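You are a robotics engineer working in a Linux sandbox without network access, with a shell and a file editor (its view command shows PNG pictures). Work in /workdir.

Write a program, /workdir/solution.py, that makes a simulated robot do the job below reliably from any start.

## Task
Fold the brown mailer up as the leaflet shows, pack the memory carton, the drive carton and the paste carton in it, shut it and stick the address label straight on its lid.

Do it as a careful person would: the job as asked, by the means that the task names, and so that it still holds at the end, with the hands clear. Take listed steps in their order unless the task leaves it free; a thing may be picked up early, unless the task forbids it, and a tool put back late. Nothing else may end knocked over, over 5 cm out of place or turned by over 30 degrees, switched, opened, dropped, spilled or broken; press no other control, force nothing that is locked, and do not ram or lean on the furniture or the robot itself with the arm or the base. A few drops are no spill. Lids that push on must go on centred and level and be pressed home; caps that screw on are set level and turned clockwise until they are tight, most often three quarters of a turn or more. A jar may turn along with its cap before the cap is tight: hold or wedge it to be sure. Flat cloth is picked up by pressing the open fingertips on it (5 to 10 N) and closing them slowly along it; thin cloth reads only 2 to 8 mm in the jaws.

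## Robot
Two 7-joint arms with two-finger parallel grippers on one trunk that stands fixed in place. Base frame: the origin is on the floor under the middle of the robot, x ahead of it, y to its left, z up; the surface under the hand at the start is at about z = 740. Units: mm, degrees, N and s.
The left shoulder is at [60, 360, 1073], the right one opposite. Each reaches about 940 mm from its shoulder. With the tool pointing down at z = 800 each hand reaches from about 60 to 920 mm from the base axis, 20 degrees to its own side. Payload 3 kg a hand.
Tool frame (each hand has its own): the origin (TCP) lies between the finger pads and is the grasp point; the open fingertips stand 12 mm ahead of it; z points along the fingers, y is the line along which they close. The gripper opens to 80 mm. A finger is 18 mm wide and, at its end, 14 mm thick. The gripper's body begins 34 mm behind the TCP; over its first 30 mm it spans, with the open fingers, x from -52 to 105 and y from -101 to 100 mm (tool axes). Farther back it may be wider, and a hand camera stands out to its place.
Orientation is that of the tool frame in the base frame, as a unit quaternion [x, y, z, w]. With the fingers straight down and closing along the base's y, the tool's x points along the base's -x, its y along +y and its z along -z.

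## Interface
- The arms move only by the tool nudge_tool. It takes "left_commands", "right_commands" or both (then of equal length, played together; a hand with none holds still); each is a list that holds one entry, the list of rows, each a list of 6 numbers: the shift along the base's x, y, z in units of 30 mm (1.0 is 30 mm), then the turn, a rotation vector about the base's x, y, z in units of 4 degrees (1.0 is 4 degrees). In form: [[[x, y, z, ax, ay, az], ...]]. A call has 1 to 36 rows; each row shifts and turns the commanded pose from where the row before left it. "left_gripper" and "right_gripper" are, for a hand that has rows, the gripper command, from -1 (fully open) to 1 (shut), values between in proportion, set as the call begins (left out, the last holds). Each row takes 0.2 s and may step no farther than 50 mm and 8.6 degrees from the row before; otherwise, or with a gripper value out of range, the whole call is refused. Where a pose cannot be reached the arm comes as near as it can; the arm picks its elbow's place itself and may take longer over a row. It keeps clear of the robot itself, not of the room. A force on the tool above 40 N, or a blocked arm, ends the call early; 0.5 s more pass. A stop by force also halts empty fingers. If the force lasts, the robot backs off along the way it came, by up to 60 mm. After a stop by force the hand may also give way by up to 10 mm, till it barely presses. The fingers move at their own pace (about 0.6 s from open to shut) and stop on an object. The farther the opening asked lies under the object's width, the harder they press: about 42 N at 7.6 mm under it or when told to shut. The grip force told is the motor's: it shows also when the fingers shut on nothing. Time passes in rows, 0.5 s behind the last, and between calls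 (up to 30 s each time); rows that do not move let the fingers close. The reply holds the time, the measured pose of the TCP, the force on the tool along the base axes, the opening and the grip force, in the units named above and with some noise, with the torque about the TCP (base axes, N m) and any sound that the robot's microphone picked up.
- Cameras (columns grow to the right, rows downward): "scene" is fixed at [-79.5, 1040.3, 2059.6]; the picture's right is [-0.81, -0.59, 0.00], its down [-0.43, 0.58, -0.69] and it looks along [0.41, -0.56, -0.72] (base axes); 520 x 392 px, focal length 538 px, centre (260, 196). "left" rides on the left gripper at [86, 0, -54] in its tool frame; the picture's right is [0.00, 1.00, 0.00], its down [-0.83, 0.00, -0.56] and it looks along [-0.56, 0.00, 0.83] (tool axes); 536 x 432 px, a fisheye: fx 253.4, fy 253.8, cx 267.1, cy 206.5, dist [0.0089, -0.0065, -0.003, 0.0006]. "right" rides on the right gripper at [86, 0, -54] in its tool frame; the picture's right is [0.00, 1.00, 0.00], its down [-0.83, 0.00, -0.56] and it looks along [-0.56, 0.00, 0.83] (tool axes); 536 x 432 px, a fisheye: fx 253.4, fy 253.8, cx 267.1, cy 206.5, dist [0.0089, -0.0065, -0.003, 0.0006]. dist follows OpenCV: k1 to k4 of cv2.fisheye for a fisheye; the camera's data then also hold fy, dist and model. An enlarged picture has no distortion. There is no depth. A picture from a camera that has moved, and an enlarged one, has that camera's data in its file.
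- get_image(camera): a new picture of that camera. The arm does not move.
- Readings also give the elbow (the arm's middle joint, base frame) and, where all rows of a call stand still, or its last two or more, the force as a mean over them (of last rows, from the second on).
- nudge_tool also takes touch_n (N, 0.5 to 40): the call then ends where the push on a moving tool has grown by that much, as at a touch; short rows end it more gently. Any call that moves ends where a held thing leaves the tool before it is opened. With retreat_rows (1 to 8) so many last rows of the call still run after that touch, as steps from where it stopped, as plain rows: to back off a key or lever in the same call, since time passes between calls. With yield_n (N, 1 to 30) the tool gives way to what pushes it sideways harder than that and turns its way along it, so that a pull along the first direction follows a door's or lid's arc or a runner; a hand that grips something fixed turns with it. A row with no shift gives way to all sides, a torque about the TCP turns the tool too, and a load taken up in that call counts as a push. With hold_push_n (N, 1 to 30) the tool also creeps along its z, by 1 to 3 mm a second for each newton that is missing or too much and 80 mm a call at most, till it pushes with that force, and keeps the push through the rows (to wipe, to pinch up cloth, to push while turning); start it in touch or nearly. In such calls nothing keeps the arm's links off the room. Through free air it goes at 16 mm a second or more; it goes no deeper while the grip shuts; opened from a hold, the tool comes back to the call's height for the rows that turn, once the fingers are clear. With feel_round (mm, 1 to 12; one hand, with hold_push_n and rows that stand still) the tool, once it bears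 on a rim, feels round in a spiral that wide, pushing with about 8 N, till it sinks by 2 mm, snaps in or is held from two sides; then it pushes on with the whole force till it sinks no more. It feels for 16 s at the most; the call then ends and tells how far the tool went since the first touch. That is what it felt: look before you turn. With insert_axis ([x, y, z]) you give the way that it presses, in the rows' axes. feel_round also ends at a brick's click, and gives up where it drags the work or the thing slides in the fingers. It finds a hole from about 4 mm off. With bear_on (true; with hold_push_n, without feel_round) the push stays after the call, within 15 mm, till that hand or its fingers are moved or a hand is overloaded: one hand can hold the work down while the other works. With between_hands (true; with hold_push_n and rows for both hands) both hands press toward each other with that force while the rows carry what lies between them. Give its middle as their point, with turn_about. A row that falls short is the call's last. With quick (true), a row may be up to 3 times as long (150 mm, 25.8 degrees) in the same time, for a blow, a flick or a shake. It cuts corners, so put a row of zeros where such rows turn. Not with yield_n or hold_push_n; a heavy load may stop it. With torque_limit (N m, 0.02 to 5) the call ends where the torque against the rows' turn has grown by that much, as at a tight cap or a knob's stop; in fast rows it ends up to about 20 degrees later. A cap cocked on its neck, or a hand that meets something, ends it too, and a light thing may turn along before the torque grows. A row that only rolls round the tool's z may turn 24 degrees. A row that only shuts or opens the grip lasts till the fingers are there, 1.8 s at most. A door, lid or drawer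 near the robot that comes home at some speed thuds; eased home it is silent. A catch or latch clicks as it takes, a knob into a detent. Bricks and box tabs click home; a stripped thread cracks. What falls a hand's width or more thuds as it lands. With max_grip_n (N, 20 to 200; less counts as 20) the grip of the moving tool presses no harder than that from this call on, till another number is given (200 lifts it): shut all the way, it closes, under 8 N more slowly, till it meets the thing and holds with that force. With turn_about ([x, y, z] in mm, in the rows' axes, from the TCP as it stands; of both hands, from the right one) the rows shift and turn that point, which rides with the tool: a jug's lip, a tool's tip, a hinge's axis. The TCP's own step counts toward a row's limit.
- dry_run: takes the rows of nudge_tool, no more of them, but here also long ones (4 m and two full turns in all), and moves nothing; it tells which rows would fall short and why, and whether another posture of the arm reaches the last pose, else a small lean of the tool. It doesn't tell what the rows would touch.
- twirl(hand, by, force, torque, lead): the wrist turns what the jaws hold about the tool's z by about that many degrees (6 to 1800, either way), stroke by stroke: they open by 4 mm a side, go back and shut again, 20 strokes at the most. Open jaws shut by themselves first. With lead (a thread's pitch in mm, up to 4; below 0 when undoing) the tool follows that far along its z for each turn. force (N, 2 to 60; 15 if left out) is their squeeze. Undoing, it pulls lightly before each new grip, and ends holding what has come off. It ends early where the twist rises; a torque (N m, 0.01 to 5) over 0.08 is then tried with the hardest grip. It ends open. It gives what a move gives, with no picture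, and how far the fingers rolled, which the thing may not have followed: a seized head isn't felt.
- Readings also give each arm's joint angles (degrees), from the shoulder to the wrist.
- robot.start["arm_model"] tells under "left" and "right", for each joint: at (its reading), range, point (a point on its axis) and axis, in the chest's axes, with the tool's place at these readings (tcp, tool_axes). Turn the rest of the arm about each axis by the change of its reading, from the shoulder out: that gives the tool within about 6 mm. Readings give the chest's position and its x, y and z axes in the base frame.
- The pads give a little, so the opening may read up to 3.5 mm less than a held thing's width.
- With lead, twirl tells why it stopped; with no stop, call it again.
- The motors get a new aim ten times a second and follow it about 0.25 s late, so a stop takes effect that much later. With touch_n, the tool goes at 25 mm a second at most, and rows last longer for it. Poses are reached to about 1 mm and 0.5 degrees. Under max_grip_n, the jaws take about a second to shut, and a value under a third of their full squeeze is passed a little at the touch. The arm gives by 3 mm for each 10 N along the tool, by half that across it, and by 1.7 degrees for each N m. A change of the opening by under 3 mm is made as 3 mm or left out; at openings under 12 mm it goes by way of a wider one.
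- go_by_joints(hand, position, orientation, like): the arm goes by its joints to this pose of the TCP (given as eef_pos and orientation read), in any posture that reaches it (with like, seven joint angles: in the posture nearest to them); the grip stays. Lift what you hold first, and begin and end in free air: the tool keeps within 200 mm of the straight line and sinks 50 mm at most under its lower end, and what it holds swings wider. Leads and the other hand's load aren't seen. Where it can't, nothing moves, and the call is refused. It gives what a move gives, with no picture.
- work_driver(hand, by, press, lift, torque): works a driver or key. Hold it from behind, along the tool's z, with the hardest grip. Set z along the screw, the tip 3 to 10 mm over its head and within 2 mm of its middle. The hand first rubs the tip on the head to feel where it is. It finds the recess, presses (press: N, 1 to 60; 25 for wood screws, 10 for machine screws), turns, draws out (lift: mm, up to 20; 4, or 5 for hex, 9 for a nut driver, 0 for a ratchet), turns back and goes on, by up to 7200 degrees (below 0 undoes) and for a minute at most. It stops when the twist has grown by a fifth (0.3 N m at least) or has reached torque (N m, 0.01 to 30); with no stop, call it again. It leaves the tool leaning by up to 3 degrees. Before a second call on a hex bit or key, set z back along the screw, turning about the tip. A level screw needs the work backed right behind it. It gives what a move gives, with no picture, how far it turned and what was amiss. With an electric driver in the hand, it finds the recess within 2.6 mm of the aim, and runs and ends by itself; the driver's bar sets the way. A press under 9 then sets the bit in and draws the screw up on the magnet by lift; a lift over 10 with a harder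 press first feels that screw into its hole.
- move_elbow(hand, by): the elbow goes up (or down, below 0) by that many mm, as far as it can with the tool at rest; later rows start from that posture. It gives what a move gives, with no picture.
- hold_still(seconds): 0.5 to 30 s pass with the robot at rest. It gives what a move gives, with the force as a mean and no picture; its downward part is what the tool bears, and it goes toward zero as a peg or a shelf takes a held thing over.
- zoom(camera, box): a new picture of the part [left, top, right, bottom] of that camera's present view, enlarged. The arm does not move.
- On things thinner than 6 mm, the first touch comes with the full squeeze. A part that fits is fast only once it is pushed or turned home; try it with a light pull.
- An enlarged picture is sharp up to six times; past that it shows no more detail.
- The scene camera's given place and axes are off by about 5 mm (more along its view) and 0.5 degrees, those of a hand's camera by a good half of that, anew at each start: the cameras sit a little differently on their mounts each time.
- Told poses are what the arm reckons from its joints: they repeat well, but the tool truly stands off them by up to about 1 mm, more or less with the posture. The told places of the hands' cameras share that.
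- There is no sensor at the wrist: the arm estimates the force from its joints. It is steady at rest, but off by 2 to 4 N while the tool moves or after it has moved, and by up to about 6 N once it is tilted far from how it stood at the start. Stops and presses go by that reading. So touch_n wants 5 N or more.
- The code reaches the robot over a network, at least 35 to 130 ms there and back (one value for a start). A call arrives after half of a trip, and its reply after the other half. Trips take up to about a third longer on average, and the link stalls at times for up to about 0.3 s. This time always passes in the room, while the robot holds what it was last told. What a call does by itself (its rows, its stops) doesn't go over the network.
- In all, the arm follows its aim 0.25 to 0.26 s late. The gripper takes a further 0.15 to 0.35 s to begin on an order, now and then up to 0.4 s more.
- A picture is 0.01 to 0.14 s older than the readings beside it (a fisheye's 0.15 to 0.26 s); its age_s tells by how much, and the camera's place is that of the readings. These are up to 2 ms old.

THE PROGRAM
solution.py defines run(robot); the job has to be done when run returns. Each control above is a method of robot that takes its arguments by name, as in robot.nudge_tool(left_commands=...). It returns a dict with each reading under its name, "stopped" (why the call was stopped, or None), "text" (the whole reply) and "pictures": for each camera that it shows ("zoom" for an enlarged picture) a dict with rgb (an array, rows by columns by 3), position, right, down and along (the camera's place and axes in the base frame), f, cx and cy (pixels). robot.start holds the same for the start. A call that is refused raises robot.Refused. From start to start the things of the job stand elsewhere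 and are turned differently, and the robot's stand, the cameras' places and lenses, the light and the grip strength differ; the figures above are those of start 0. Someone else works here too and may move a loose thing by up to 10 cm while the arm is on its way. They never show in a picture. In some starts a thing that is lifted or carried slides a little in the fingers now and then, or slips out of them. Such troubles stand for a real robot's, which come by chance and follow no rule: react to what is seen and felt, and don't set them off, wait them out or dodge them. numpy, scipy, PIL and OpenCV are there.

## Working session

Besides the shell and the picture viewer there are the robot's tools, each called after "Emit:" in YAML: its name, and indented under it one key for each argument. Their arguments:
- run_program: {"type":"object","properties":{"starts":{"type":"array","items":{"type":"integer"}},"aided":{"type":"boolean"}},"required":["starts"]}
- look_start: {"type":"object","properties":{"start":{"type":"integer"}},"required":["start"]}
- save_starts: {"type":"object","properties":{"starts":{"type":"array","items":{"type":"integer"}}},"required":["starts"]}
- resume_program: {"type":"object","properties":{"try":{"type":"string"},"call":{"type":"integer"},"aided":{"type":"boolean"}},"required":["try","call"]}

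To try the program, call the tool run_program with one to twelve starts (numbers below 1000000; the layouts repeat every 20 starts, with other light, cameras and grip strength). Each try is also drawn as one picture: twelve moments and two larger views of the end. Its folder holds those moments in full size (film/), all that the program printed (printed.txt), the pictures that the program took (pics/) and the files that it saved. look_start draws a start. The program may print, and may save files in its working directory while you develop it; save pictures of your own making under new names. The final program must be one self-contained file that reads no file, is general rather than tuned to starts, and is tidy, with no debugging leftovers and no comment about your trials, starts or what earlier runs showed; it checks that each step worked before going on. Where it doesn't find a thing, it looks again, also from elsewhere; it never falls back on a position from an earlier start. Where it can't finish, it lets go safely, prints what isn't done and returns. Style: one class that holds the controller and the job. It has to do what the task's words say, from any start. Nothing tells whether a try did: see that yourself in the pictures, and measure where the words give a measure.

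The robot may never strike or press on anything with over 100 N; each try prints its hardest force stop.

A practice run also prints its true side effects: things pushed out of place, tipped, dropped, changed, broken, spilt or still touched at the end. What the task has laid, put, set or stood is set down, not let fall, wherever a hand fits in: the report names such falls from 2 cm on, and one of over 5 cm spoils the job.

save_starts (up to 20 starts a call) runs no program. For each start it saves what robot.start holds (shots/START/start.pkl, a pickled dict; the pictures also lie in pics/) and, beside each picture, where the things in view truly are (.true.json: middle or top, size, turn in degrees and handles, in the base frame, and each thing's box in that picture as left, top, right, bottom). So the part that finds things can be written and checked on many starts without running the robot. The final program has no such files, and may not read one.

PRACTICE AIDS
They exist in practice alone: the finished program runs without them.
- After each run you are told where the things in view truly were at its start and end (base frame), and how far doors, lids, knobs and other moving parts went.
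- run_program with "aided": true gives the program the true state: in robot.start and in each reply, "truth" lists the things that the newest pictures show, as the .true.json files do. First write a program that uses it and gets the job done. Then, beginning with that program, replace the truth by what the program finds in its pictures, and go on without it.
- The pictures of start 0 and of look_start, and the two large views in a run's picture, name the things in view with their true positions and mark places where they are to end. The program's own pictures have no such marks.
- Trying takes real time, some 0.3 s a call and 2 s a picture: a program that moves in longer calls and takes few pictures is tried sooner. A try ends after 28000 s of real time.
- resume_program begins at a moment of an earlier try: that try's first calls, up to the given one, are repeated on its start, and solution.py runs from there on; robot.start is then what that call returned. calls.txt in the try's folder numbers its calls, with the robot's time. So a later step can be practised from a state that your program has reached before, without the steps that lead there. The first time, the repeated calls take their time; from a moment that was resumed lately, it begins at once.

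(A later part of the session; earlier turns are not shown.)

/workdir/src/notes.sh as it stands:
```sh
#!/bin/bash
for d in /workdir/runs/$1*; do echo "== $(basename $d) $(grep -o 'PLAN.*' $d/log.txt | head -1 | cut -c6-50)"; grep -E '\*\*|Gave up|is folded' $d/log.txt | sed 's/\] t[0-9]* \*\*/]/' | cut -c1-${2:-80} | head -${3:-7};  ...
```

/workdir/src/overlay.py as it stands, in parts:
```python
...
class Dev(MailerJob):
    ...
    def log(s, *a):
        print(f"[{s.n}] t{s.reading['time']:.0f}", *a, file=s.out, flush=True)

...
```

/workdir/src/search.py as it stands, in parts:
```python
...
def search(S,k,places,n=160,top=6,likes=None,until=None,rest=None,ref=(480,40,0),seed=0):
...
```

```bash
cd /workdir && cat > src/lg.sh <<'E'
#!/bin/bash
# lg.sh run from to keys-regex [joints]
python3 - "$@" <<'P'
import sys,re,glob
run,a,b,keys=sys.argv[1],int(sys.argv[2]),int(sys.argv[3]),sys.argv[4].split(',') if len(sys.argv)>4 else []
J=len(sys.argv)>5
for l in open(glob.glob('/workdir/runs/'+run+'*')[0]+'/log.txt'):
    m=re.match(r'\[(\d+)\] t\d+ (.*)',l)
    if not m or not a<=int(m[1])<=b: continue
    t=m[2]
    if t.startswith(('**','LOOK','=====','CARTON','LABEL','SLIP')): print(m[1],t[:90]); continue
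    fn=t.split()[0].split('/')[-1][:9]; hs=re.findall(r'([lr]\(\S+\)) F(\(\S+\)) (w\d+) (j\S+)',t); A=dict(re.findall(r'(\w+)=(-?\d+)',t))
    e=re.search(r'\|err \[(.*?)\] t(\d+)',t)
    print(m[1],fn,*[' '.join((re.sub(r'\.\d','',h[0]) if J else h[0],h[1],h[2])+((h[3],) if J else ())) for h in hs],' '.join(f'{k}{A[k]}' for k in keys if k in A),('e'+','.join(f'{float(x):.0f}' for x in e[1].split())+(' t'+e[2] if e[2]!='0' else '')) if e and 'e' in keys else '','CLICK'*t.count('click'))
P
E
chmod +x src/lg.sh; K=LOW,LWT,LIW,LFE,LBE,FW,BW,e; src/lg.sh 075_start120 243 270 $K; echo; src/lg.sh 075_start122 196 240 $K | tail -22
```

```text
243 push l(0.5,250.1,15.5) (0,6,1) w0 LWT2 LIW8 LFE88 LBE85 BW86 e1,0,0 
244 push l(0.2,224.0,65.4) (1,5,-1) w0 LOW4 LWT18 LIW32 LFE88 LBE85 e1,0,0 
245 bend l(0.1,162.3,69.9) (-0,3,-1) w0 LOW2 LWT17 LIW96 LFE88 LBE85 e1,0,0 
247 bend l(-0.1,235.4,85.2) (0,1,-2) w0 LWT6 LIW51 LFE88 LBE85 e1,0,0 
248 crease_wa l(-6.7,214.3,110.1) (2,1,-0) w45 LWT6 LIW51 LFE88 LBE85 e1,0,0 
249 crease_wa l(-5.9,194.2,53.6) (1,1,-2) w45 LWT6 LIW51 LFE88 LBE85 e1,0,0 
250 grip l(-6.0,194.3,53.6) (1,1,-2) w20 LWT6 LIW52 LFE88 LBE85 e1,0,0 
251 grip l(-6.2,194.6,53.6) (1,1,-2) w2 LWT7 LIW57 LFE88 LBE85 e1,0,0 
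252 crease_wa l(-6.9,75.1,124.7) (-3,2,1) w2 LOW89 LWT3 LIW25 LFE89 LBE89 FW86 e2,0,0 
254 crease_wa l(-6.1,141.5,112.6) (-2,1,3) w2 LOW49 LWT4 LIW42 LFE88 LBE85 e1,0,0 
255 grip l(-6.3,141.7,112.7) (0,-1,-1) w58 LOW48 LWT4 LIW42 LFE88 LBE85 e1,0,0 
256 crease_wa l(-6.0,137.0,159.4) (0,1,-1) w58 LOW48 LWT4 LIW42 LFE88 LBE85 e1,0,0 
257 fold_wall l(-6.3,203.0,79.7) (3,2,0) w58 LOW48 LWT4 LIW42 LFE88 LBE85 e2,-0,0 
258 fold_wall l(-5.8,139.2,67.8) (3,3,1) w58 LOW62 LWT12 LIW84 LFE88 LBE85 e2,0,0 
259 fold_wall l(-5.7,92.7,76.9) (2,3,-0) w58 LOW90 LWT10 LIW72 LFE90 LBE90 FW86 e2,0,0 
260 fold_wall l(-6.2,73.4,70.8) (1,4,2) w58 LOW90 LWT14 LIW91 LFE90 LBE90 FW86 e2,0,0 
261 fold_wall l(-6.1,79.2,50.5) (1,2,2) w39 LOW90 LWT14 LIW126 LFE90 LBE90 FW86 e2,2,0 
262 fold_wall l(-6.3,86.2,48.7) (1,-1,0) w24 LOW90 LWT18 LIW137 LFE90 LBE90 FW86 e2,2,0 
262 ** STOP fold_wall row 2 (left hand): the held thing left the tool; the commanded p
263 seat_wall l(-5.3,94.6,45.4) (0,-0,2) w10 LOW90 LWT52 LIW125 LFE90 LBE90 FW86 e2,-0,0 
264 seat_wall l(-6.2,93.6,45.5) (2,-3,2) w13 LOW90 LWT49 LIW124 LFE90 LBE90 FW86 e2,-0,0 
265 push l(-5.7,94.1,40.6) (-3,4,27) w12 LOW90 LWT70 LIW107 LFE90 LBE90 FW86 e2,-0,0 
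266 seat_wall l(-5.6,94.5,40.7) (-2,6,27) w11 LOW90 LWT70 LIW107 LFE90 LBE90 FW86 e2,-0,0 
267 seat_wall l(-6.1,94.2,41.9) (0,1,2) w30 LOW90 LWT60 LIW106 LFE90 LBE90 FW86 e2,0,0 
268 fold_wall l(-6.0,85.7,40.6) (3,1,8) w30 LOW89 LWT79 LIW75 LFE89 LBE89 FW86 e2,2,0 
269 push l(-5.5,85.9,38.7) (-1,12,20) w30 LOW91 LWT90 LIW71 LFE94 LBE94 FW86 e2,4,0 
270 fold_wall l(-7.2,85.6,43.3) (1,3,-4) w24 LOW90 LWT66 LIW94 LFE90 LBE90 FW86 e3,2,-1 

218 grip l(-5.4,193.7,53.6) (-2,2,1) w20 LWT50 LIW5 LFE88 LBE84 e2,0,1 
219 grip l(-6.3,192.7,54.2) (-2,-3,-0) w3 LWT55 LIW9 LFE88 LBE84 e3,-2,1 
220 crease_wa l(-6.7,75.2,123.5) (-4,3,1) w3 LOW89 LWT27 LFE89 LBE89 FW85 e3,-2,1 t1 
222 crease_wa l(-5.8,141.0,111.5) (-2,-0,-0) w3 LOW48 LWT42 LIW4 LFE88 LBE84 e3,-3,1 
223 grip l(-6.0,141.6,112.2) (-0,-0,-0) w58 LOW48 LWT42 LIW4 LFE88 LBE84 e3,-2,1 
224 crease_wa l(-6.4,137.3,160.0) (-1,1,-1) w58 LOW48 LWT42 LIW4 LFE88 LBE84 e3,-2,1 
225 fold_wall l(-6.0,202.9,79.4) (0,-1,0) w58 LOW48 LWT42 LIW4 LFE88 LBE84 e3,-2,1 
226 fold_wall l(-6.1,138.4,68.2) (-1,1,2) w58 LOW62 LWT79 LIW8 LFE88 LBE84 e3,-2,1 
227 fold_wall l(-6.1,93.1,77.3) (-1,2,1) w58 LOW89 LWT70 LIW7 LFE89 LBE89 FW85 e4,-2,1 
228 fold_wall l(-5.8,74.0,72.1) (-2,7,3) w58 LOW90 LWT87 LIW10 LFE92 LBE91 FW85 e4,-2,1 
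229 fold_wall l(-5.8,79.2,51.0) (-0,1,5) w40 LOW90 LWT92 LIW44 LFE91 LBE91 FW85 BW84 e4,-1,1 
230 fold_wall l(-6.1,86.9,47.4) (-1,1,2) w24 LOW90 LWT93 LIW65 LFE90 LBE90 FW85 e3,0,-0 
231 seat_wall l(-7.2,95.0,48.8) (-1,2,8) w9 LOW90 LWT70 LIW110 LFE90 LBE90 FW85 e3,-1,-0 
232 seat_wall l(-7.6,94.4,48.9) (-1,-3,0) w13 LOW90 LWT72 LIW102 LFE89 LBE89 FW85 e4,-1,1 
233 push l(-6.8,93.8,40.7) (-5,2,27) w13 LOW90 LWT72 LIW103 LFE90 LBE89 FW85 e4,-1,1 
234 seat_wall l(-6.8,93.9,40.7) (-3,2,25) w13 LOW90 LWT71 LIW103 LFE90 LBE90 FW85 e4,-1,1 
235 seat_wall l(-7.1,95.1,41.1) (-1,0,1) w30 LOW90 LWT75 LIW104 LFE90 LBE90 FW85 e4,-1,-0 
236 fold_wall l(-5.9,85.8,40.6) (-1,0,7) w33 LOW90 LWT87 LIW93 LFE90 LBE90 FW88 BW85 e4,-1,-0 CLICKCLICK
237 push l(-5.8,87.2,39.0) (-3,14,24) w33 LOW90 LWT90 LIW90 LFE91 LBE91 FW88 BW86 e4,-1,-0 
238 fold_wall l(-6.6,85.4,44.0) (-1,4,-2) w26 LOW90 LWT90 LIW90 LFE90 LBE90 FW88 e5,0,-0 t3 
239 seat_wall l(-5.7,93.8,45.4) (-1,4,1) w9 LOW90 LWT90 LIW91 LFE90 LBE90 FW88 e5,0,-0 t2 
240 seat_wall l(-6.8,92.9,45.7) (-1,1,-0) w12 LOW90 LWT88 LIW91 LFE90 LBE90 FW88 e5,0,-0 t2 
```

```bash
cd /workdir && cat > src/walls.py <<'E'
import sys,re,glob
for d in sorted(glob.glob('/workdir/runs/'+sys.argv[1]+'*')):
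    side=None; out=''
    for l in open(d+'/log.txt'):
        m=re.search(r'===== (.*)',l)
        if m:
            if out: print(out); out=''
            side=m[1].split()[2][0].upper() if re.match(r'fold the \w+ wall',m[1]) else None
            if side: out=d[-3:]+side
        elif side and '**' not in l and re.search(r'(fold_wall|seat_wall|seat_wall/push|fold_wall/push) [lr]\(',l):
            A=dict(re.findall(r'(\w+)=(-?\d+)',l)); w=re.search(r' w(\d+)',l)[1]; z=float(re.search(r'[lr]\(\S+?,\S+?,(\S+?)\)',l)[1])
            if z<72 and int(A.get(side+'OW',0))>80 and out.count(' ')<int(sys.argv[2]):
                if ' ' not in out: out+=f" FW{A.get('FW','-')}"
                out+=f" {'P' if '/push' in l else w}:{A.get(side+'WT','-')}/{A.get(side+'IW','-')}"+'*'*('click' in l)
    if out: print(out)
E
python src/walls.py 075 13; grep -n "def wall\|def latch\|def seat\|def fold_wall" -A34 dev/steps.py | cut -c1-200 | head -70
```

```text
120L FW86 58:14/91 39:14/126 24:18/137 10:52/125 13:49/124 P:70/107 11:70/107 30:60/106 30:79/75 P:90/71 24:66/94 9:68/112
120R FW85 58:8/95 40:9/129 24:26/130 9:55/124 12:52/123 P:60/116 9:62/118 30:54/111 32:43/104 P:80/77 25:62/98 9:63/116
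121L FW86 58:12/94 40:13/126 24:20/136 9:52/126 12:52/123 P:69/108 11:70/108 30:60/106 31:80/73 P:88/70 24:67/94 9:69/111
121R FW84 40:65/77 24:61/98 9:61/118 13:54/119 P:58/116 11:61/116 30:59/107 32:68/83 P:73/83 26:68/91 9:69/111 13:65/110
122L FW85 40:92/44 24:93/65 9:70/110 13:72/102 P:72/103 13:71/103 30:75/104 33:87/93* P:90/90 26:90/90 9:90/91 12:88/91
122R FW88 59:12/92 40:13/125 24:18/137 9:52/126 14:45/126 P:53/119 12:54/122 30:46/117 33:81/73 P:90/70 26:67/92 9:69/111
125L
128L FW85 59:8/97 40:9/118 24:24/133 9:54/125 12:51/123 P:62/113 11:65/112 30:53/112 31:75/78 P:90/70 24:66/95 9:67/112
128R FW85 58:12/93 38:13/126 26:25/129 9:56/123 13:54/121 P:62/113 11:64/113 30:55/111 31:63/89 P:71/86 25:56/102 9:59/121
131L FW86 59:12/92 40:14/124 25:19/136 10:52/125 13:48/124 P:66/107 10:69/110 30:63/103 31:79/73 P:89/70 24:67/94 9:68/112
131R FW85 58:12/94 41:12/126 25:26/130 9:58/122 11:54/121 P:62/114 9:63/117 30:60/105 31:46/104 P:80/78 26:59/99 9:63/117
133L FW86 59:13/90 41:14/123 24:19/136 9:51/126 12:50/124 P:60/116 9:64/116 30:56/110 31:44/106 P:89/69 25:66/94 9:68/112
133R FW85 59:15/87 40:17/121 24:30/128 9:55/124 13:52/122 P:71/104 12:70/107 30:62/104 31:77/76 P:84/74 25:66/95 9:67/113
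134L FW86 58:13/90 40:14/123 24:24/132 10:52/125 13:50/124 P:72/102 14:72/102 30:59/106 30:80/74 P:90/71 26:64/93 9:68/112
134R FW85 58:8/96 40:9/128 25:27/128 9:54/124 14:51/122 P:59/117 9:61/118 30:58/108 31:44/105 P:77/80 27:58/99 9:63/117
137L FW86 58:83/16 40:90/47 24:91/68 9:69/111 12:70/105 P:71/104 13:71/104 30:69/109 33:70/109 P:69/110 27:72/86 9:68/112
137R FW88 58:15/89 39:17/123 24:18/137 9:52/126 12:49/125 P:59/116 11:68/110 30:55/109 32:78/74 P:90/69 25:67/94 9:71/109
163:def seat(d,sd):
164-    W=HAND[sd]
165-    push(d,W,-Z,20,[d.cmd[W]]*7,'seat'); news(d)
166-    p,R=d.pose(W); d.cmd[W]=p,R
167-    d.p(W,[(p-Z*6,R)]+[(p-Z*9,R)]*4,grip={W:12.5},tag='open13'); news(d)
168-    d.p(W,[d.cmd[W]]*3,grip={W:30},tag='open30'); news(d)
169-    d.p(W,[(d.pose(W)[0]+Z*6,R)],step=4,tag='eased'); news(d)
170-    return d.T[('left' if sd>0 else 'right')+' inner wall']['now']+d.T[('left' if sd>0 else 'right')+' wall top']['now']>170
171-def palm(d,sd):
172-    W=HAND[sd]; J=lambda g,v,z,lean:nod(jaw(d,sd,g,v,z,lean,-6))
173-    d.p(W,[J(32,99.4,33,5),J(32,99.4,32,10),J(32,99.4,32,10)],grip={W:32},step=8,tag='open32')
174-    push(d,W,-Z,22,[J(32,99.4,32,l) for l in (10,10,10,10,10,10,8,6,4,2,0,0,0,0)],'palm'); news(d)
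175-    z=d.loc(W)[2]-12
176-    d.p(W,[J(26,99.4,z+2.5,0)]*2,step=6,grip={W:26})
177-    d.p(W,[J(9,99.4,z+3,0)]*7,grip={W:0},step=4,tag='pinch2'); news(d)
178-def leave_wall(d,sd):
179-    W=HAND[sd]; d.p(W,[d.cmd[W]]*3,grip={W:40},tag='open'); news(d); d.shift(W,V(0,0,70),tag='up')
180-def swap_lid(d):
181-    hop(d,L,hold_lid(d,1,87,8,back=70),150,50)
182-    d.p(L,[hold_lid(d,1,87,8)],step=20)
183-    d.p(L,[hold_lid(d,1,87,8)]*2,grip={L:0},tag='left corner')
184-    d.p(Rr,[d.cmd[Rr]]*2,grip={Rr:44})
185-    d.p(L,[hold_lid(d,1,87,2)],step=5); push(d,L,-Z,9,[d.cmd[L]]*8,'seated'); attach(d,L)
186-    A=hold_lid(d,-1,87,2,v=122,r=74); B=A[0]+d.M@X*40,A[1]
187-    d.p(Rr,[hold_lid(d,-1,87,2,v=105,r=100),A,B,B,B],step=15,tag='unfold')
188-    d.p(Rr,[A,hold_lid(d,-1,87,2,v=122,r=74,back=60)],step=25,tag='off')
189-def ear_pose(d,sd,e,g,z=40):
190-    c=r2(e,38,-TH); R=d.tool((0,sd,0),12)
191-    return d.P(-59.5+c[1]+np.interp(e,[75,105],[-18,0])-g/2,sd*(95+c[0]+9),z)-12*R[:,2],R
192-def ear_nip(d,sd,g):
193-    R=rot(d.M@Y,-3)@d.tool((0,sd,0),12); return d.P(-60+g/2-1.3,sd*69,40)-12*R[:,2],R
194-def lay(R,g,side,point,normal):
195-    """pose whose fingertip (side +-1, or 0 for both when shut) bears on the plane through point"""
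196-    x,y,z=R.T; c=point+normal*(9*abs(x@normal)+(7 if side else 14)*abs(y@normal))
197-    return c-12*z-side*(g/2+7)*y,R
```

```bash
cd /workdir && sed -n 128,162p dev/steps.py | cut -c1-220; grep -l "pinch" runs/0[3-7]*/printed.txt runs/0[3-7]*/*.txt 2>/dev/null | sort -u | tr '\n' ' '; K=LOW,LWT,LIW; src/lg.sh 075_start122 207 216 $K;  src/lg.sh 075_start120 236 243 $K
```

```text
    d.p(W,[hold_lid(d,-1,a,np.interp(a,[42,60],[2,10])) for a in (48,56,64,72,80,88)],step=25,turn=8.5,tag='up')
    push(d,W,-Z,9,[d.cmd[W]]*8,"seated")
    unpin(d,40); attach(d,W); d.pic('scene'); d.log('unpinned')
def hold_lid(d,sd,a,bend,phi=36,v=74,r=93,back=0):
    e0=V(np.cos(np.radians(a)),0,np.sin(np.radians(a))); a=a+bend; e1=V(np.cos(np.radians(a)),0,np.sin(np.radians(a))); wd=sd*Y
    c,s=np.cos(np.radians(phi)),np.sin(np.radians(phi)); z=-(c*wd+s*e1)
    return d.P(*(V(56.5,sd*v,TH)+68*e0+r*e1-z*(back+12))),d.M@frame(z,s*wd-c*e1)
def nod(q): return q[0],q[1]@rot(Y,-8)
def grip_iw(d,sd,a,b,rho=52):
    c=V(98,TH)+r2(a,68.3,0)+r2(a+(b-a)*.25,6.8,0)+r2(b,rho,0)
    return nod((d.P(0,sd*c[0],c[1]),rot(d.M@X,-sd*(90-b))@d.tool((-1,0,0))))
def lift_side(d,sd):
    W=HAND[sd]; J=lambda g,v,z,lean:nod(jaw(d,sd,g,v,z,lean,-6)); G=lambda a,b,rho=52:grip_iw(d,sd,a,b,rho)
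    iw=inner_flap(d,sd); hop(d,W,iw(0,0,-14,30),30,0); edge_start(d,W,iw,8); edge_fold(d,W,iw,112,1)
    d.p(W,[J(45,230,90,22)],grip={W:45},step=30); d.p(W,[J(45,205,24,22),G(2,66)],step=15,tag='insert')
    d.p(W,[G(2,66)]*2,grip={W:20}); d.p(W,[G(2,66)]*2,grip={W:0},tag='grasp')
    d.p(W,[G(a,b) for a,b in ((12,74),(24,82),(35,90),(50,99))],step=12,tag='carry50')
    d.p(W,[G(a,b) for a,b in ((60,104),(70,109),(80,113),(90,116))],step=12,tag='carry')
    d.wait(3.5)
    d.p(W,[G(75,108),G(60,100),G(50,95)],step=15)
    d.p(W,[G(50,95)]*3,grip={W:58})
    d.p(W,[G(50,95,100)],step=25,tag='rest')
def straddle(d,sd):
    W=HAND[sd]; J=lambda g,v,z,lean:nod(jaw(d,sd,g,v,z,lean,-6))
    d.p(W,[J(58,240,120,35),J(58,215,50,45)],step=30)
    d.p(W,[J(58,150,38,45)],step=12,tag='s1')
    d.p(W,[J(58,124,44,42),J(58,110,50,34)],step=10,tag='s2')
    d.p(W,[J(58,100,55,25),J(58,98.5,52,12)],step=8,tag='s3')
    d.p(W,[J(40,98.5,46,5),J(40,98.5,37,0)],grip={W:40},step=8,tag='s5')
    d.p(W,[J(24,99,34,0)],grip={W:24},step=8,tag='s6')
    d.p(W,[J(9,99.4,33,0)]*4,grip={W:0},tag='pinch'); print(d.extra())
def news(d):
    names=[l.split(':')[0] for l in d.r['text'].split('\n')]; seen=d.__dict__.setdefault('seen',set())
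    new=[l[:120] for l,n in zip(d.r['text'].split('\n'),names) if n not in seen or 'click' in l]; first=not seen; seen.update(names)
    if new and not first: print('    NEW',new)
runs/056_start11/printed.txt runs/057_start11/printed.txt runs/058_start11/printed.txt runs/060_start11/printed.txt runs/060_start31/printed.txt runs/060_start51/printed.txt runs/061_start11/printed.txt runs/062_start11/printed.txt runs/063_start11/printed.txt 207 push l(0.4,250.9,12.6) (-1,5,2) w0   
208 push l(0.6,233.1,60.2) (-3,6,2) w0 LWT26 LIW17  
209 loosen l(-0.6,260.8,37.2) (-3,-0,1) w0 LWT7 LIW2  
210 bend l(-0.2,257.2,14.8) (-1,1,1) w0 LWT7 LIW2  
211 push l(-0.0,249.6,15.2) (-4,8,2) w0 LWT7 LIW2  
212 push l(0.1,224.2,65.0) (0,3,1) w0 LOW4 LWT33 LIW17  
213 bend l(-0.1,161.0,70.1) (-3,2,1) w0 LWT96 LIW15  
215 bend l(0.2,235.1,85.5) (-2,-0,-0) w0 LWT50 LIW5  
216 crease_wa l(-5.8,213.5,110.3) (0,1,2) w45 LWT50 LIW5  
236 loosen l(0.3,239.0,15.3) (-2,3,9) w0   
237 loosen l(-0.3,258.5,18.0) (-1,-1,-1) w0   
238 loosen l(-0.4,258.7,13.3) (-0,1,0) w0   
239 push l(-0.2,249.8,13.0) (-0,6,-0) w0   
240 push l(-0.1,231.1,60.7) (-1,7,2) w0 LWT17 LIW27  
241 loosen l(-0.3,260.4,37.0) (0,0,1) w0 LWT2 LIW8  
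242 bend l(-0.5,258.5,15.2) (2,1,1) w0 LWT2 LIW8  
243 push l(0.5,250.1,15.5) (0,6,1) w0 LWT2 LIW8  
```

```bash
cd /workdir && for r in 060_start11 060_start31 060_start51 062_start11; do echo == $r; grep -E "grasp|rest|s3|s5|s6|pinch|seat|open13|open30|palm|open32|NEW" runs/$r/printed.txt | grep -v seated | python3 -c "
import sys,re
o=''
for l in sys.stdin:
    A=dict(re.findall(r'(\w+)=(-?\d+)',l)); tag=re.search(r'(grasp|rest|s3|s5|s6|pinch2?|seat|open13|open30|palm|open32|NEW)',l)[1]
    if tag=='grasp': print(o); o=''; 
    s='R' if int(A.get('RIW',0))>2 or int(A.get('RWT',0))>2 else 'L'
    o+=f\" {tag}:{A.get(s+'WT','-')}/{A.get(s+'IW','-')}\" if tag!='NEW' else '*'*('click' in l)
print(o)"; done; grep -E "s3|s5|s6|pinch|seat|open13|open30" runs/060_start11/printed.txt | grep -v seated| head -8 | cut -c1-200
```

```text
== 060_start11
 rest:-/- rest:-/-
 grasp:-/- rest:-/-
 grasp:6/58 rest:3/44 s3:12/93 s5:13/127 s6:16/138 pinch:50/126 open30:36/116 palm:46/108 pinch2:54/124
== 060_start31
 rest:-/- rest:-/-
 grasp:-/- rest:-/-
 grasp:44/20 rest:34/13 s3:76/25 s5:98/39 s6:98/62 pinch:90/75 open30:90/62 palm:97/58 pinch2:72/102
== 060_start51
 rest:-/- rest:-/-
 grasp:-/- rest:-/-
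 grasp:39/26 rest:28/18 s3:66/37 s5:97/41 s6:99/59 pinch:84/83 open30:84/68 palm:92/62 pinch2:72/108
== 062_start11
 seat:60/120 open13:53/122 open30:47/116 open32:42/108 palm:91/71 pinch2:68/112 seat:69/111 open13:68/109 open30:69/97
[157] s3 t267 l(-6.1,73.2,71.4) F(-1,0,0) w58 j-43,4 FW=86 LBE=89 LFE=89 LIW=93 LOW=89 LWT=12 L=11 RLW=3 | M [481, 73, 741] -89 t0  
[158] s5 t268 l(-5.8,78.9,50.2) F(-1,-2,1) w39 j-64,18 FW=86 LBE=89 LFE=89 LIW=127 LOW=88 LWT=13 L=11 RLW=4 | M [481, 71, 741] -89 t0  
[159] s6 t270 l(-5.7,86.1,47.7) F(-1,-4,-1) w25 j-67,20 FW=86 LBE=90 LFE=90 LIW=138 LOW=90 LWT=16 L=10 RLW=3 | M [481, 73, 741] -90 t0  
[160] pinch t271 l(-5.7,94.6,46.9) F(-1,-1,0) w10 j-68,20 FW=86 LBE=90 LFE=90 LIW=126 LOW=90 LWT=50 L=10 RLW=3 | M [481, 75, 742] -90 t0  
[161] open30 t273 l(-5.8,84.7,45.4) F(-1,2,-1) w30 j-71,23 FW=86 LBE=89 LFE=89 LIW=116 LOW=89 LWT=36 L=10 RLW=3 | M [481, 74, 742] -90 t0  
[164] pinch2 t279 l(-6.2,94.7,45.5) F(-1,-1,-1) w9 j-78,28 FW=86 LBE=90 LFE=90 LIW=124 LOW=90 LWT=54 L=9 RLW=2 | M [481, 75, 742] -90 t1  
```

```bash
cd /workdir && for r in 061_start11 062_start11 063_start11 057_start11 058_start11; do echo == $r; grep -E " (s5|s6|pinch2?|seat|open13|open30|palm|open32|eased) |click" runs/$r/printed.txt | python3 -c "
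import sys,re
o=''
for l in sys.stdin:
    if 'click' in l and '] ' not in l[:8]: o+='*'; continue
    A=dict(re.findall(r'(\w+)=(-?\d+)',l)); m=re.search(r'\] (\w+) t\d+ (\w)\(\S+?,(\S+?),(\S+?)\) F\((\S+)\) w(\d+)',l)
    if not m: continue
    s=m[2].upper(); o+=f\"\n   {s} {m[1]} v{m[3]} z{m[4]} F{m[5]} w{m[6]} {A.get(s+'WT','-')}/{A.get(s+'IW','-')} OW{A.get(s+'OW')} FW{A.get('FW')} BW{A.get('BW')}\"
print(o)" | head -16; done; head -30 src/x1.py | cut -c1-200
```

```text
== 061_start11

   L open32 v86.4 z46.1 F-0,1,-1 w32 35/114 OW88 FW86 BWNone
   L palm v85.0 z38.8 F-5,7,22 w32 90/73 OW90 FW86 BWNone
   L pinch2 v93.6 z41.4 F-0,-2,-2 w9 68/112 OW90 FW86 BWNone
== 062_start11

   L seat v94.8 z44.9 F-6,4,25 w9 60/120 OW90 FW86 BW88
   L open13 v94.1 z45.2 F-1,-3,-0 w13 53/122 OW90 FW86 BW88
   L open30 v94.0 z45.3 F-1,-2,-0 w30 47/116 OW89 FW86 BW88
   L eased v94.5 z48.4 F-1,-2,-2 w30 46/117 OW89 FW86 BW88
   L open32 v86.9 z46.5 F-1,4,-0 w31 42/108 OW88 FW86 BW88
   L palm v86.4 z38.4 F-5,11,24 w30 91/71 OW91 FW86 BW88
   L pinch2 v92.3 z42.0 F-0,0,-2 w9 68/112 OW90 FW86 BW88
   L seat v92.1 z41.5 F-5,4,25 w9 69/111 OW90 FW86 BW88
   L open13 v92.5 z41.4 F-1,-2,3 w13 68/109 OW90 FW86 BW88
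   L open30 v92.7 z41.2 F-0,-0,2 w30 69/97 OW90 FW86 BW88
   L eased v92.3 z43.8 F-1,-1,-1 w30 69/96 OW89 FW86 BW88
== 063_start11

   L seat v94.8 z45.0 F-6,4,21 w9 60/120 OW90 FW86 BW88*
   L open13 v93.2 z38.4 F-4,-1,29 w13 91/90 OW90 FW88 BW89*
   L open30 v93.4 z38.8 F-1,-1,-1 w30 90/90 OW90 FW88 BW89
   L eased v93.5 z38.7 F1,-3,10 w30 90/90 OW90 FW88 BW89
   R s5 v-79.3 z50.6 F0,-4,5 w41 9/128 OW90 FW88 BW89
   R s6 v-88.9 z47.6 F4,-8,6 w21 25/135 OW90 FW88 BW89
   R pinch v-95.1 z45.6 F0,-4,4 w12 43/129 OW90 FW88 BW89
   R seat v-96.5 z44.6 F-3,-8,19 w9 58/122 OW90 FW88 BW89*
   R open13 v-94.1 z38.3 F-5,-5,25 w15 91/90 OW90 FW89 BW89*
   R open30 v-95.2 z38.9 F0,1,1 w30 89/90 OW90 FW89 BW90
   R eased v-94.9 z38.9 F-0,-1,7 w30 89/90 OW90 FW89 BW90
== 057_start11

   L s5 v80.9 z57.5 F-1,-2,1 w38 9/127 OW89 FW80 BW88
   L s6 v81.2 z48.4 F-2,-2,-1 w41 10/132 OW90 FW80 BW88
   L pinch v94.1 z41.8 F-4,-2,18 w9 58/122 OW90 FW81 BW88
== 058_start11

   L pinch v87.9 z72.1 F-3,-6,25 w21 -2/133 OW87 FW89 BW87
def run(robot):
    j=Dev(robot); j.place=vec(480,40,0); rec=[]
    def note(tag): rec.append((tag,{k:v for k,v in j.reading.items() if k.startswith(('left','right'))},dict(j.aim)))
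    up=lambda p:shifted(p,Z*130)
    def tour(tag):
        for pts in ([(45,230,90,22)],[(45,205,24,22)],):
            j.play({h:[up(j.straddle_pose(s,*p)) for p in pts] for s,h in HAND.items()}); note(tag)
        for sl in ((2,66),(24,82),(50,99),(70,109),(50,95)):
            j.play({h:[shifted(up(j.inner_grip(s,*sl)),Y*s*60)] for s,h in HAND.items()},12); note(tag)
        for p in ((58,240,120,35),(58,150,38,45),(58,150,52,12),(58,150,37,0)):
            j.play({h:[up(j.straddle_pose(s,*p))] for s,h in HAND.items()},12); note(tag)
        j.play({h:[j.tcp((60,s*255,280),downward(s*90))] for s,h in HAND.items()},48,8.5); note(tag)
        j.play({h:[j.tcp((0,s*240,280),downward(180))] for s,h in HAND.items()},48,8.5); note(tag)
    j.play({h:[j.tcp((0,s*240,280),downward(180))] for s,h in HAND.items()},48,8.5); note('start')
    tour('up')
    for h in SIDE:
        r=j.call('move_elbow',hand=h,by=-230); j.aim[h]=j.pose(h); print(r['text'][-300:] if h==LEFT else '')
    note('elbow'); tour('out'); tour('out2')
    pickle.dump(rec,open('rec.pkl','wb'))
```

```bash
cd /workdir && wc -l src/*.py && cat src/a_head.py
```

```text
   308 src/a_head.py
    13 src/all.py
   319 src/b_see.py
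    97 src/c_plan.py
   828 src/d_job.py
    11 src/hh.py
   143 src/kin.py
    44 src/mock.py
   150 src/overlay.py
    12 src/replay.py
    43 src/search.py
    23 src/t1.py
    15 src/t2.py
    17 src/t3.py
     9 src/t4.py
    21 src/t5.py
    22 src/t6.py
    28 src/t7.py
    16 src/t8.py
    15 src/walls.py
    19 src/worlds.py
    19 src/x1.py
  2172 total
"""Folds the mailer, packs the three cartons, shuts the lid and sticks the address label on it.

Lengths are in mm and angles in degrees. A pose is (position, rotation matrix) in the base frame,
and a place is (x, y, heading) on the table. The mailer's frame has its origin on the table under
the middle of its floor, u toward the lid and v to the left. A side is 1 for left and -1 for right.
"""
import itertools

import cv2
import numpy as np
from scipy import ndimage
from scipy.spatial.transform import Rotation

LEFT, RIGHT = 'left', 'right'
HAND = {1: LEFT, -1: RIGHT}
SIDE = {LEFT: 1, RIGHT: -1}
X, Y, Z = np.eye(3)
TABLE = 740.0
TIP = 12.0
HALF = 1.35


def vec(*values):
    return np.array(values, float)


def unit(vector):
    return vector / np.linalg.norm(vector)


def turn(axis, degrees):
    return Rotation.from_rotvec(np.radians(degrees) * axis).as_matrix()


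def polar(degrees, along=1.0, across=0.0):
    c, s = np.cos(np.radians(degrees)), np.sin(np.radians(degrees))
    return vec(along * c - across * s, along * s + across * c)


def bearing(vector):
    return np.degrees(np.arctan2(vector[1], vector[0]))


def rising(degrees):
    """The direction that rises from +u by an angle."""
    return turn(-Y, degrees) @ X


def frame(z, x):
    z = unit(z)
    x = unit(x - z * (x @ z))
    return np.column_stack([x, np.cross(z, x), z])


def downward(camera, lean=0):
    """Fingers down and the camera toward a bearing; the hand leans toward its camera."""
    return turn(Z, camera) @ turn(Y, lean) @ frame(-Z, X)


def shifted(pose, shift):
    return pose[0] + shift, pose[1]


def ramp(values, low, high):
    return np.clip((values - low) / (high - low), 0, 1)


def lack(gap, wanted):
    return np.maximum(wanted - gap, 0) / 5


def wrap(degrees):
    return (degrees + 180) % 360 - 180


def oblong(u0, u1, v0, v1):
    return [(u0, v0), (u1, v0), (u1, v1), (u0, v1)]


def mirrored(corners, su, sv):
    return [(su * u, sv * v) for u, v in corners]


EAR = [(59, 95.2), (59, 145), (65, 148), (107, 148), (121, 124), (123.3, 95.2)]
WING = [(128, 87), (130, 100), (138, 115), (153, 132), (174, 147), (208, 147), (228, 87)]
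TUCK = [(234, 83), (278, 83), (291, 76), (296.5, 63)]
FRONT = [(-56.5, 95.2), (-125.3, 95.2), (-125.3, 12), (-116, 5)]
# name: parent, a point of the crease, the crease's axis, outline on the flat blank
PANELS = {
    'floor': (None, None, None, oblong(-56.5, 56.5, -98, 98)),
    'front': ('floor', (-56.5, 0), Y, FRONT + mirrored(FRONT, 1, -1)[::-1]),
    'back': ('floor', (56.5, 0), -Y, oblong(56.5, 124.5, -95.2, 95.2)),
    'lid': ('back', (124.5, 0), -Y, oblong(124.5, 234, -87, 87)),
    'tuck': ('lid', (234, 0), -Y, TUCK + mirrored(TUCK, 1, -1)[::-1]),
}
for _side, _name in HAND.items():
    PANELS.update({f'{_name} {part}': (parent, (0, _side * crease), _side * X, mirrored(corners, 1, _side))
                   for part, parent, crease, corners in (
                       ('front ear', 'front', 95.2, mirrored(EAR, -1, 1)),
                       ('back ear', 'back', 95.2, EAR),
                       ('wing', 'lid', 87, WING),
                       ('outer', 'floor', 98, oblong(-58.5, 58.5, 98, 166.3)),
                       ('top', f'{_name} outer', 166.3, oblong(-54.5, 54.5, 166.3, 173.1)),
                       ('inner', f'{_name} top', 173.1, [(-54, 173.1), (54, 173.1), (51, 240.5), (-51, 240.5)]))})
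# How a flat flap on the left is lifted by its edge: the point of its crease, the bearing and distance of the
# edge from there, the bearing of the camera, the hand's lean, and how far it moves aside after the first lift.
FLAPS = {
    'front': ((-56.5, 22), 180, 69, 90, 10, 58),
    'back ear': ((86, 95.2), 90, 53.3, 90, 8, 0),
    'wing': ((191, 87), 90, 60, 90, 8, 0),
    'inner': ((0, 169.7), 90, 70.8, 180, 0, 0),
}
LID_HINGE = vec(56.5, 0, 69.35)
LID_LENGTH = 109.5
FORK_LEAN = 52
# name: size, its v in the box, and the roll that keeps the outer finger off the wall
CARTONS = {'memory': ((85, 46, 16), 43, 6), 'drive': ((98, 40, 16), -46, -6), 'paste': ((90, 28, 17), -3, 0)}
LABEL_HEIGHT = 75.0
LABEL_V = -18.0
LABEL_PITCH = 50
# Postures of a resting arm: the camera's bearing and the lean of the left hand, and the joint angles. With the
# elbow out for work from above and up for work from the side, the arms keep clear of each other and of their stops.
FROM_ABOVE = 90, 0, [-85, 74, 110, 127, -65, 95, -44]
FROM_SIDE = 90, 50, [20, -2, -36, 129, 48, 77, -128]
CAMERA_UP = -90, -50, [20, -2, -36, 129, 48, 77, 52]
HIGH_ELBOW = 90, 0, [-11, -10, 11, 133, 2, 57, -92]

CELL = 5.0
GRID = np.stack(np.meshgrid(np.arange(100, 1100, CELL), np.arange(-650, 750, CELL), [TABLE], indexing='ij'), axis=-1)[:, :, 0]
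RIGHT_SHOULDER = vec(60, -360)
REACH = 775
WORK_PLACE = vec(485, 40, 0)
BOX_PLACE = vec(505, 10, 5)
# In the mailer's frame: the blank, where the hands' bodies and the fingers come down to the height of the
# feeder and of a carton, and where the box and its upright lid keep a hand from a carton.
BLANK = [panel[3] for panel in PANELS.values()]
HANDS = [oblong(-200, 190, -200, 198), oblong(-200, 104, -275, 272), oblong(-110, 56, -362, 362)]
FINGERS = [oblong(70, 102, -176, 0), oblong(175, 207, -175, 0), oblong(-14, 14, -278, 0)]
SHUTTING = [oblong(-100, 115, -245, 245), oblong(-60, 225, -150, 100)]
BESIDE_BOX = [oblong(-20, 130, -258, 0), oblong(-130, 0, -210, 0)]


class MailerJob:
    def __init__(self, robot):
        self.robot = robot
        self.reading = dict(robot.start)
        self.aim = {hand: self.pose(hand) for hand in SIDE}
        self.mounts = {hand: np.zeros(6) for hand in SIDE}
        self.rims = {name: self.outline([(*corner, HALF) for corner in panel[3]]) for name, panel in PANELS.items()}
        self.clicks = 0
        self.place = None
        self.folds = dict.fromkeys(PANELS, 0.0)
        self.holder = self.held_by = self.anchor = None
        self.cartons = {}
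        self.carried = None
        self.label = None
        self.near_edge = self.right_edge = self.back = None
        self.work_place = None

    # ---- Controller ----

    def call(self, control, **arguments):
        try:
            reply = getattr(self.robot, control)(**arguments)
        except self.robot.Refused as refusal:
            raise RuntimeError(f'{control} was refused: {refusal}') from None
        self.reading.update(reply)
        self.clicks += reply['text'].partition('heard:')[2].partition('\n')[0].count('click')
        return reply

    def pose(self, hand):
        return vec(*self.reading[hand + '_eef_pos']), Rotation.from_quat(self.reading[hand + '_orientation']).as_matrix()

    def opening(self, hand):
        return self.reading[hand + '_grip_width']

    def force(self, hand):
        return vec(*self.reading[hand + '_contact_force'])

    @staticmethod
    def rows(poses, step, spin):
        """Rows that lead through the poses, none longer than the step or turning more than the spin."""
        rows = []
        for (start, before), (end, after) in zip(poses, poses[1:]):
            shift, twist = end - start, Rotation.from_matrix(after @ before.T).as_rotvec(degrees=True)
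            count = max(1, int(np.ceil(max(np.linalg.norm(shift) / step, np.linalg.norm(twist) / spin) - 1e-6)))
            rows += [np.r_[shift / 30 / count, twist / 4 / count].tolist()] * count
        return rows

    def play(self, paths, step=25, spin=6, grips=None, **options):
        """Takes each hand through its poses. Gives what ended that early, or None."""
        rows = {hand: self.rows([self.aim[hand], *poses], step, spin) for hand, poses in paths.items()}
        count = max(len(entry) for entry in rows.values())
        options.update({hand + '_gripper': float(1 - opening / 40) for hand, opening in (grips or {}).items() if opening is not None})
        for first in range(0, count, 36):
            for hand, entry in rows.items():
                options[hand + '_commands'] = [(entry + [[0.0] * 6] * count)[first:min(first + 36, count)]]
            reply = self.call('nudge_tool', **options)
            if reply['stopped']:
                break
        trouble = reply['stopped']
        for hand, poses in paths.items():
            position, rotation = self.pose(hand)
            off = np.linalg.norm(position - poses[-1][0])
            skew = np.degrees(Rotation.from_matrix(rotation @ poses[-1][1].T).magnitude())
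            astray = np.linalg.norm(self.force(hand)) < 5 and (off > 2.5 or skew > 2)
            short = 'short by' in reply['text']
            self.aim[hand] = (position, rotation) if reply['stopped'] or short or astray else poses[-1]
            if short and (off > 8 or skew > 6):
                trouble = trouble or f'the {hand} arm falls short'
        return trouble

    def move(self, hand, poses, step=25, spin=6, grip=None, **options):
        trouble = self.play({hand: poses}, step, spin, {hand: grip}, **options)
        if trouble:
            raise RuntimeError(trouble)

    def shift(self, hand, shift, step=35):
        self.move(hand, [shifted(self.aim[hand], shift)], step)

    def grip(self, hand, opening, rows=2, **options):
        self.move(hand, [self.aim[hand]] * rows, grip=opening, **options)

    def wait(self, seconds):
        self.call('hold_still', seconds=seconds)

    def winding(self, hand, pose):
        """The way to a pose that turns the camera round the side on which the wrist has room."""
        start, middle = self.aim[hand], 95 * SIDE[hand]
        change = wrap(bearing(pose[1][:, 0]) - middle) - wrap(bearing(start[1][:, 0]) - middle)
        return [((start[0] + pose[0]) / 2, turn(Z, change / 2) @ start[1]), pose] if abs(change) > 150 else [pose]

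    def hop(self, hand, pose, height=100, grip=None, step=25):
        """Goes up, across with the fingertips at that height or more, and down to a pose."""
        def lifted(low):
            return shifted(low, Z * max(TABLE + TIP + height - low[0][2], 0))

        if self.aim[hand][0][2] < TABLE + TIP + height - 1:
            self.move(hand, [lifted(self.aim[hand])], 45)
        self.move(hand, self.winding(hand, lifted(pose)), 48, 8.5, grip)
        if pose[0][2] < TABLE + TIP + height - 1:
            self.move(hand, [pose], step)

    def push(self, hand, axis, force, poses):
        """Goes through the poses, one a row, keeping up a push along the axis. Gives the push at the end."""
        self.call('nudge_tool', **{hand + '_commands': [self.rows(poses, 50, 8.6)]}, hold_push_n=force, insert_axis=axis.tolist())
        pushing = -self.force(hand) @ axis
        self.aim[hand] = self.pose(hand)[0] + axis * max(pushing, 0) * 0.35, poses[-1][1]
        return pushing

    def press_down(self, hand, force, rows=8):
        return self.push(hand, -Z, force, [self.aim[hand]] * rows)

    def swing(self, hand, pose, like):
        """Goes to a pose by the joints, into the posture nearest to the given angles."""
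        reply = self.call('go_by_joints', hand=hand, position=pose[0].tolist(),
                          orientation=Rotation.from_matrix(pose[1]).as_quat().tolist(), like=like)
        self.aim[hand] = self.pose(hand)
        if reply['stopped']:
            raise RuntimeError(reply['stopped'])

    def chain(self, hand, angles):
        """For rows of joint angles: the tool's position and rotation, and each joint's axis and a point on it."""
        model = self.robot.start['arm_model'][hand]
        rotation, shift, axes, points = np.tile(np.eye(3), (len(angles), 1, 1)), vec(*self.reading['chest position']), [], []
        for axis, point, change in zip(model['axis'], model['point'], (angles - model['at']).T):
            axes.append(rotation @ axis)
            points.append(rotation @ point + shift)
            rotation = rotation @ turn(unit(vec(*axis)), change[:, None])
            shift = points[-1] - rotation @ point
        return rotation @ model['tcp'] + shift, rotation @ np.transpose(model['tool_axes']), np.stack(axes, 1), np.stack(points, 1)

    def posture_for(self, hand, poses):
        """Joint angles at the first pose from which the arm follows the others far from its stops, with its elbow high."""
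        low, high = np.transpose(self.robot.start['arm_model'][hand]['range'])
        angles, first, merit = np.random.default_rng(0).uniform(low + 15, high - 15, (300, 7)), None, 25
        for pose in poses:
            before = angles
            for _ in range(70 if first is None else 8):
                position, rotation, axes, points = self.chain(hand, angles)
                error = np.hstack([(pose[0] - position) / 300, Rotation.from_matrix(pose[1] @ rotation.transpose(0, 2, 1)).as_rotvec()])
                off = np.linalg.norm(error, axis=1, keepdims=True)
                slopes = np.concatenate([np.cross(axes, position[:, None] - points) / 300, axes], axis=2)
                change = slopes @ np.linalg.solve(slopes.transpose(0, 2, 1) @ slopes + 1e-3 * np.eye(6), error[..., None])
                angles = np.clip(angles + np.degrees(change[..., 0]) / np.maximum(off / 0.3, 1), low, high)
            if first is None:
                first = before = angles
            merit = np.min([np.broadcast_to(merit, len(angles)), np.minimum(angles - low, high - angles).min(1), 25 - 3000 * off[:, 0],
                            50 - abs(angles - before).max(1), (points[:, 3, 2] - 1000) / 5, (SIDE[hand] * points[:, 3, 1] - 30) / 4], axis=0)
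        return first[np.argmax(merit - 0.01 * abs(first - self.reading[hand + '_joint angles']).sum(1))].tolist()

    def rest(self, hand, posture=FROM_ABOVE):
        """Takes a hand high up on its own side, and its arm into a known posture."""
        camera, lean, angles = posture
        pose = vec(540, SIDE[hand] * 360, 1050), downward(SIDE[hand] * camera, lean)
        above = shifted(self.aim[hand], Z * max(1020 - self.aim[hand][0][2], 0))
        self.play({hand: [above, ((above[0] + 2 * pose[0]) / 3, above[1])]}, 48)
        try:
            self.swing(hand, pose, angles)
        except RuntimeError:
            self.play({hand: self.winding(hand, pose)}, 48, 8.5)
            self.swing(hand, pose, angles)

    def picture(self, hand):
        """A view from a hand's camera, taken once the arm has settled."""
        self.wait(0.5)
        return self.develop(hand, self.call('get_image', camera=hand)['pictures'][hand])
```

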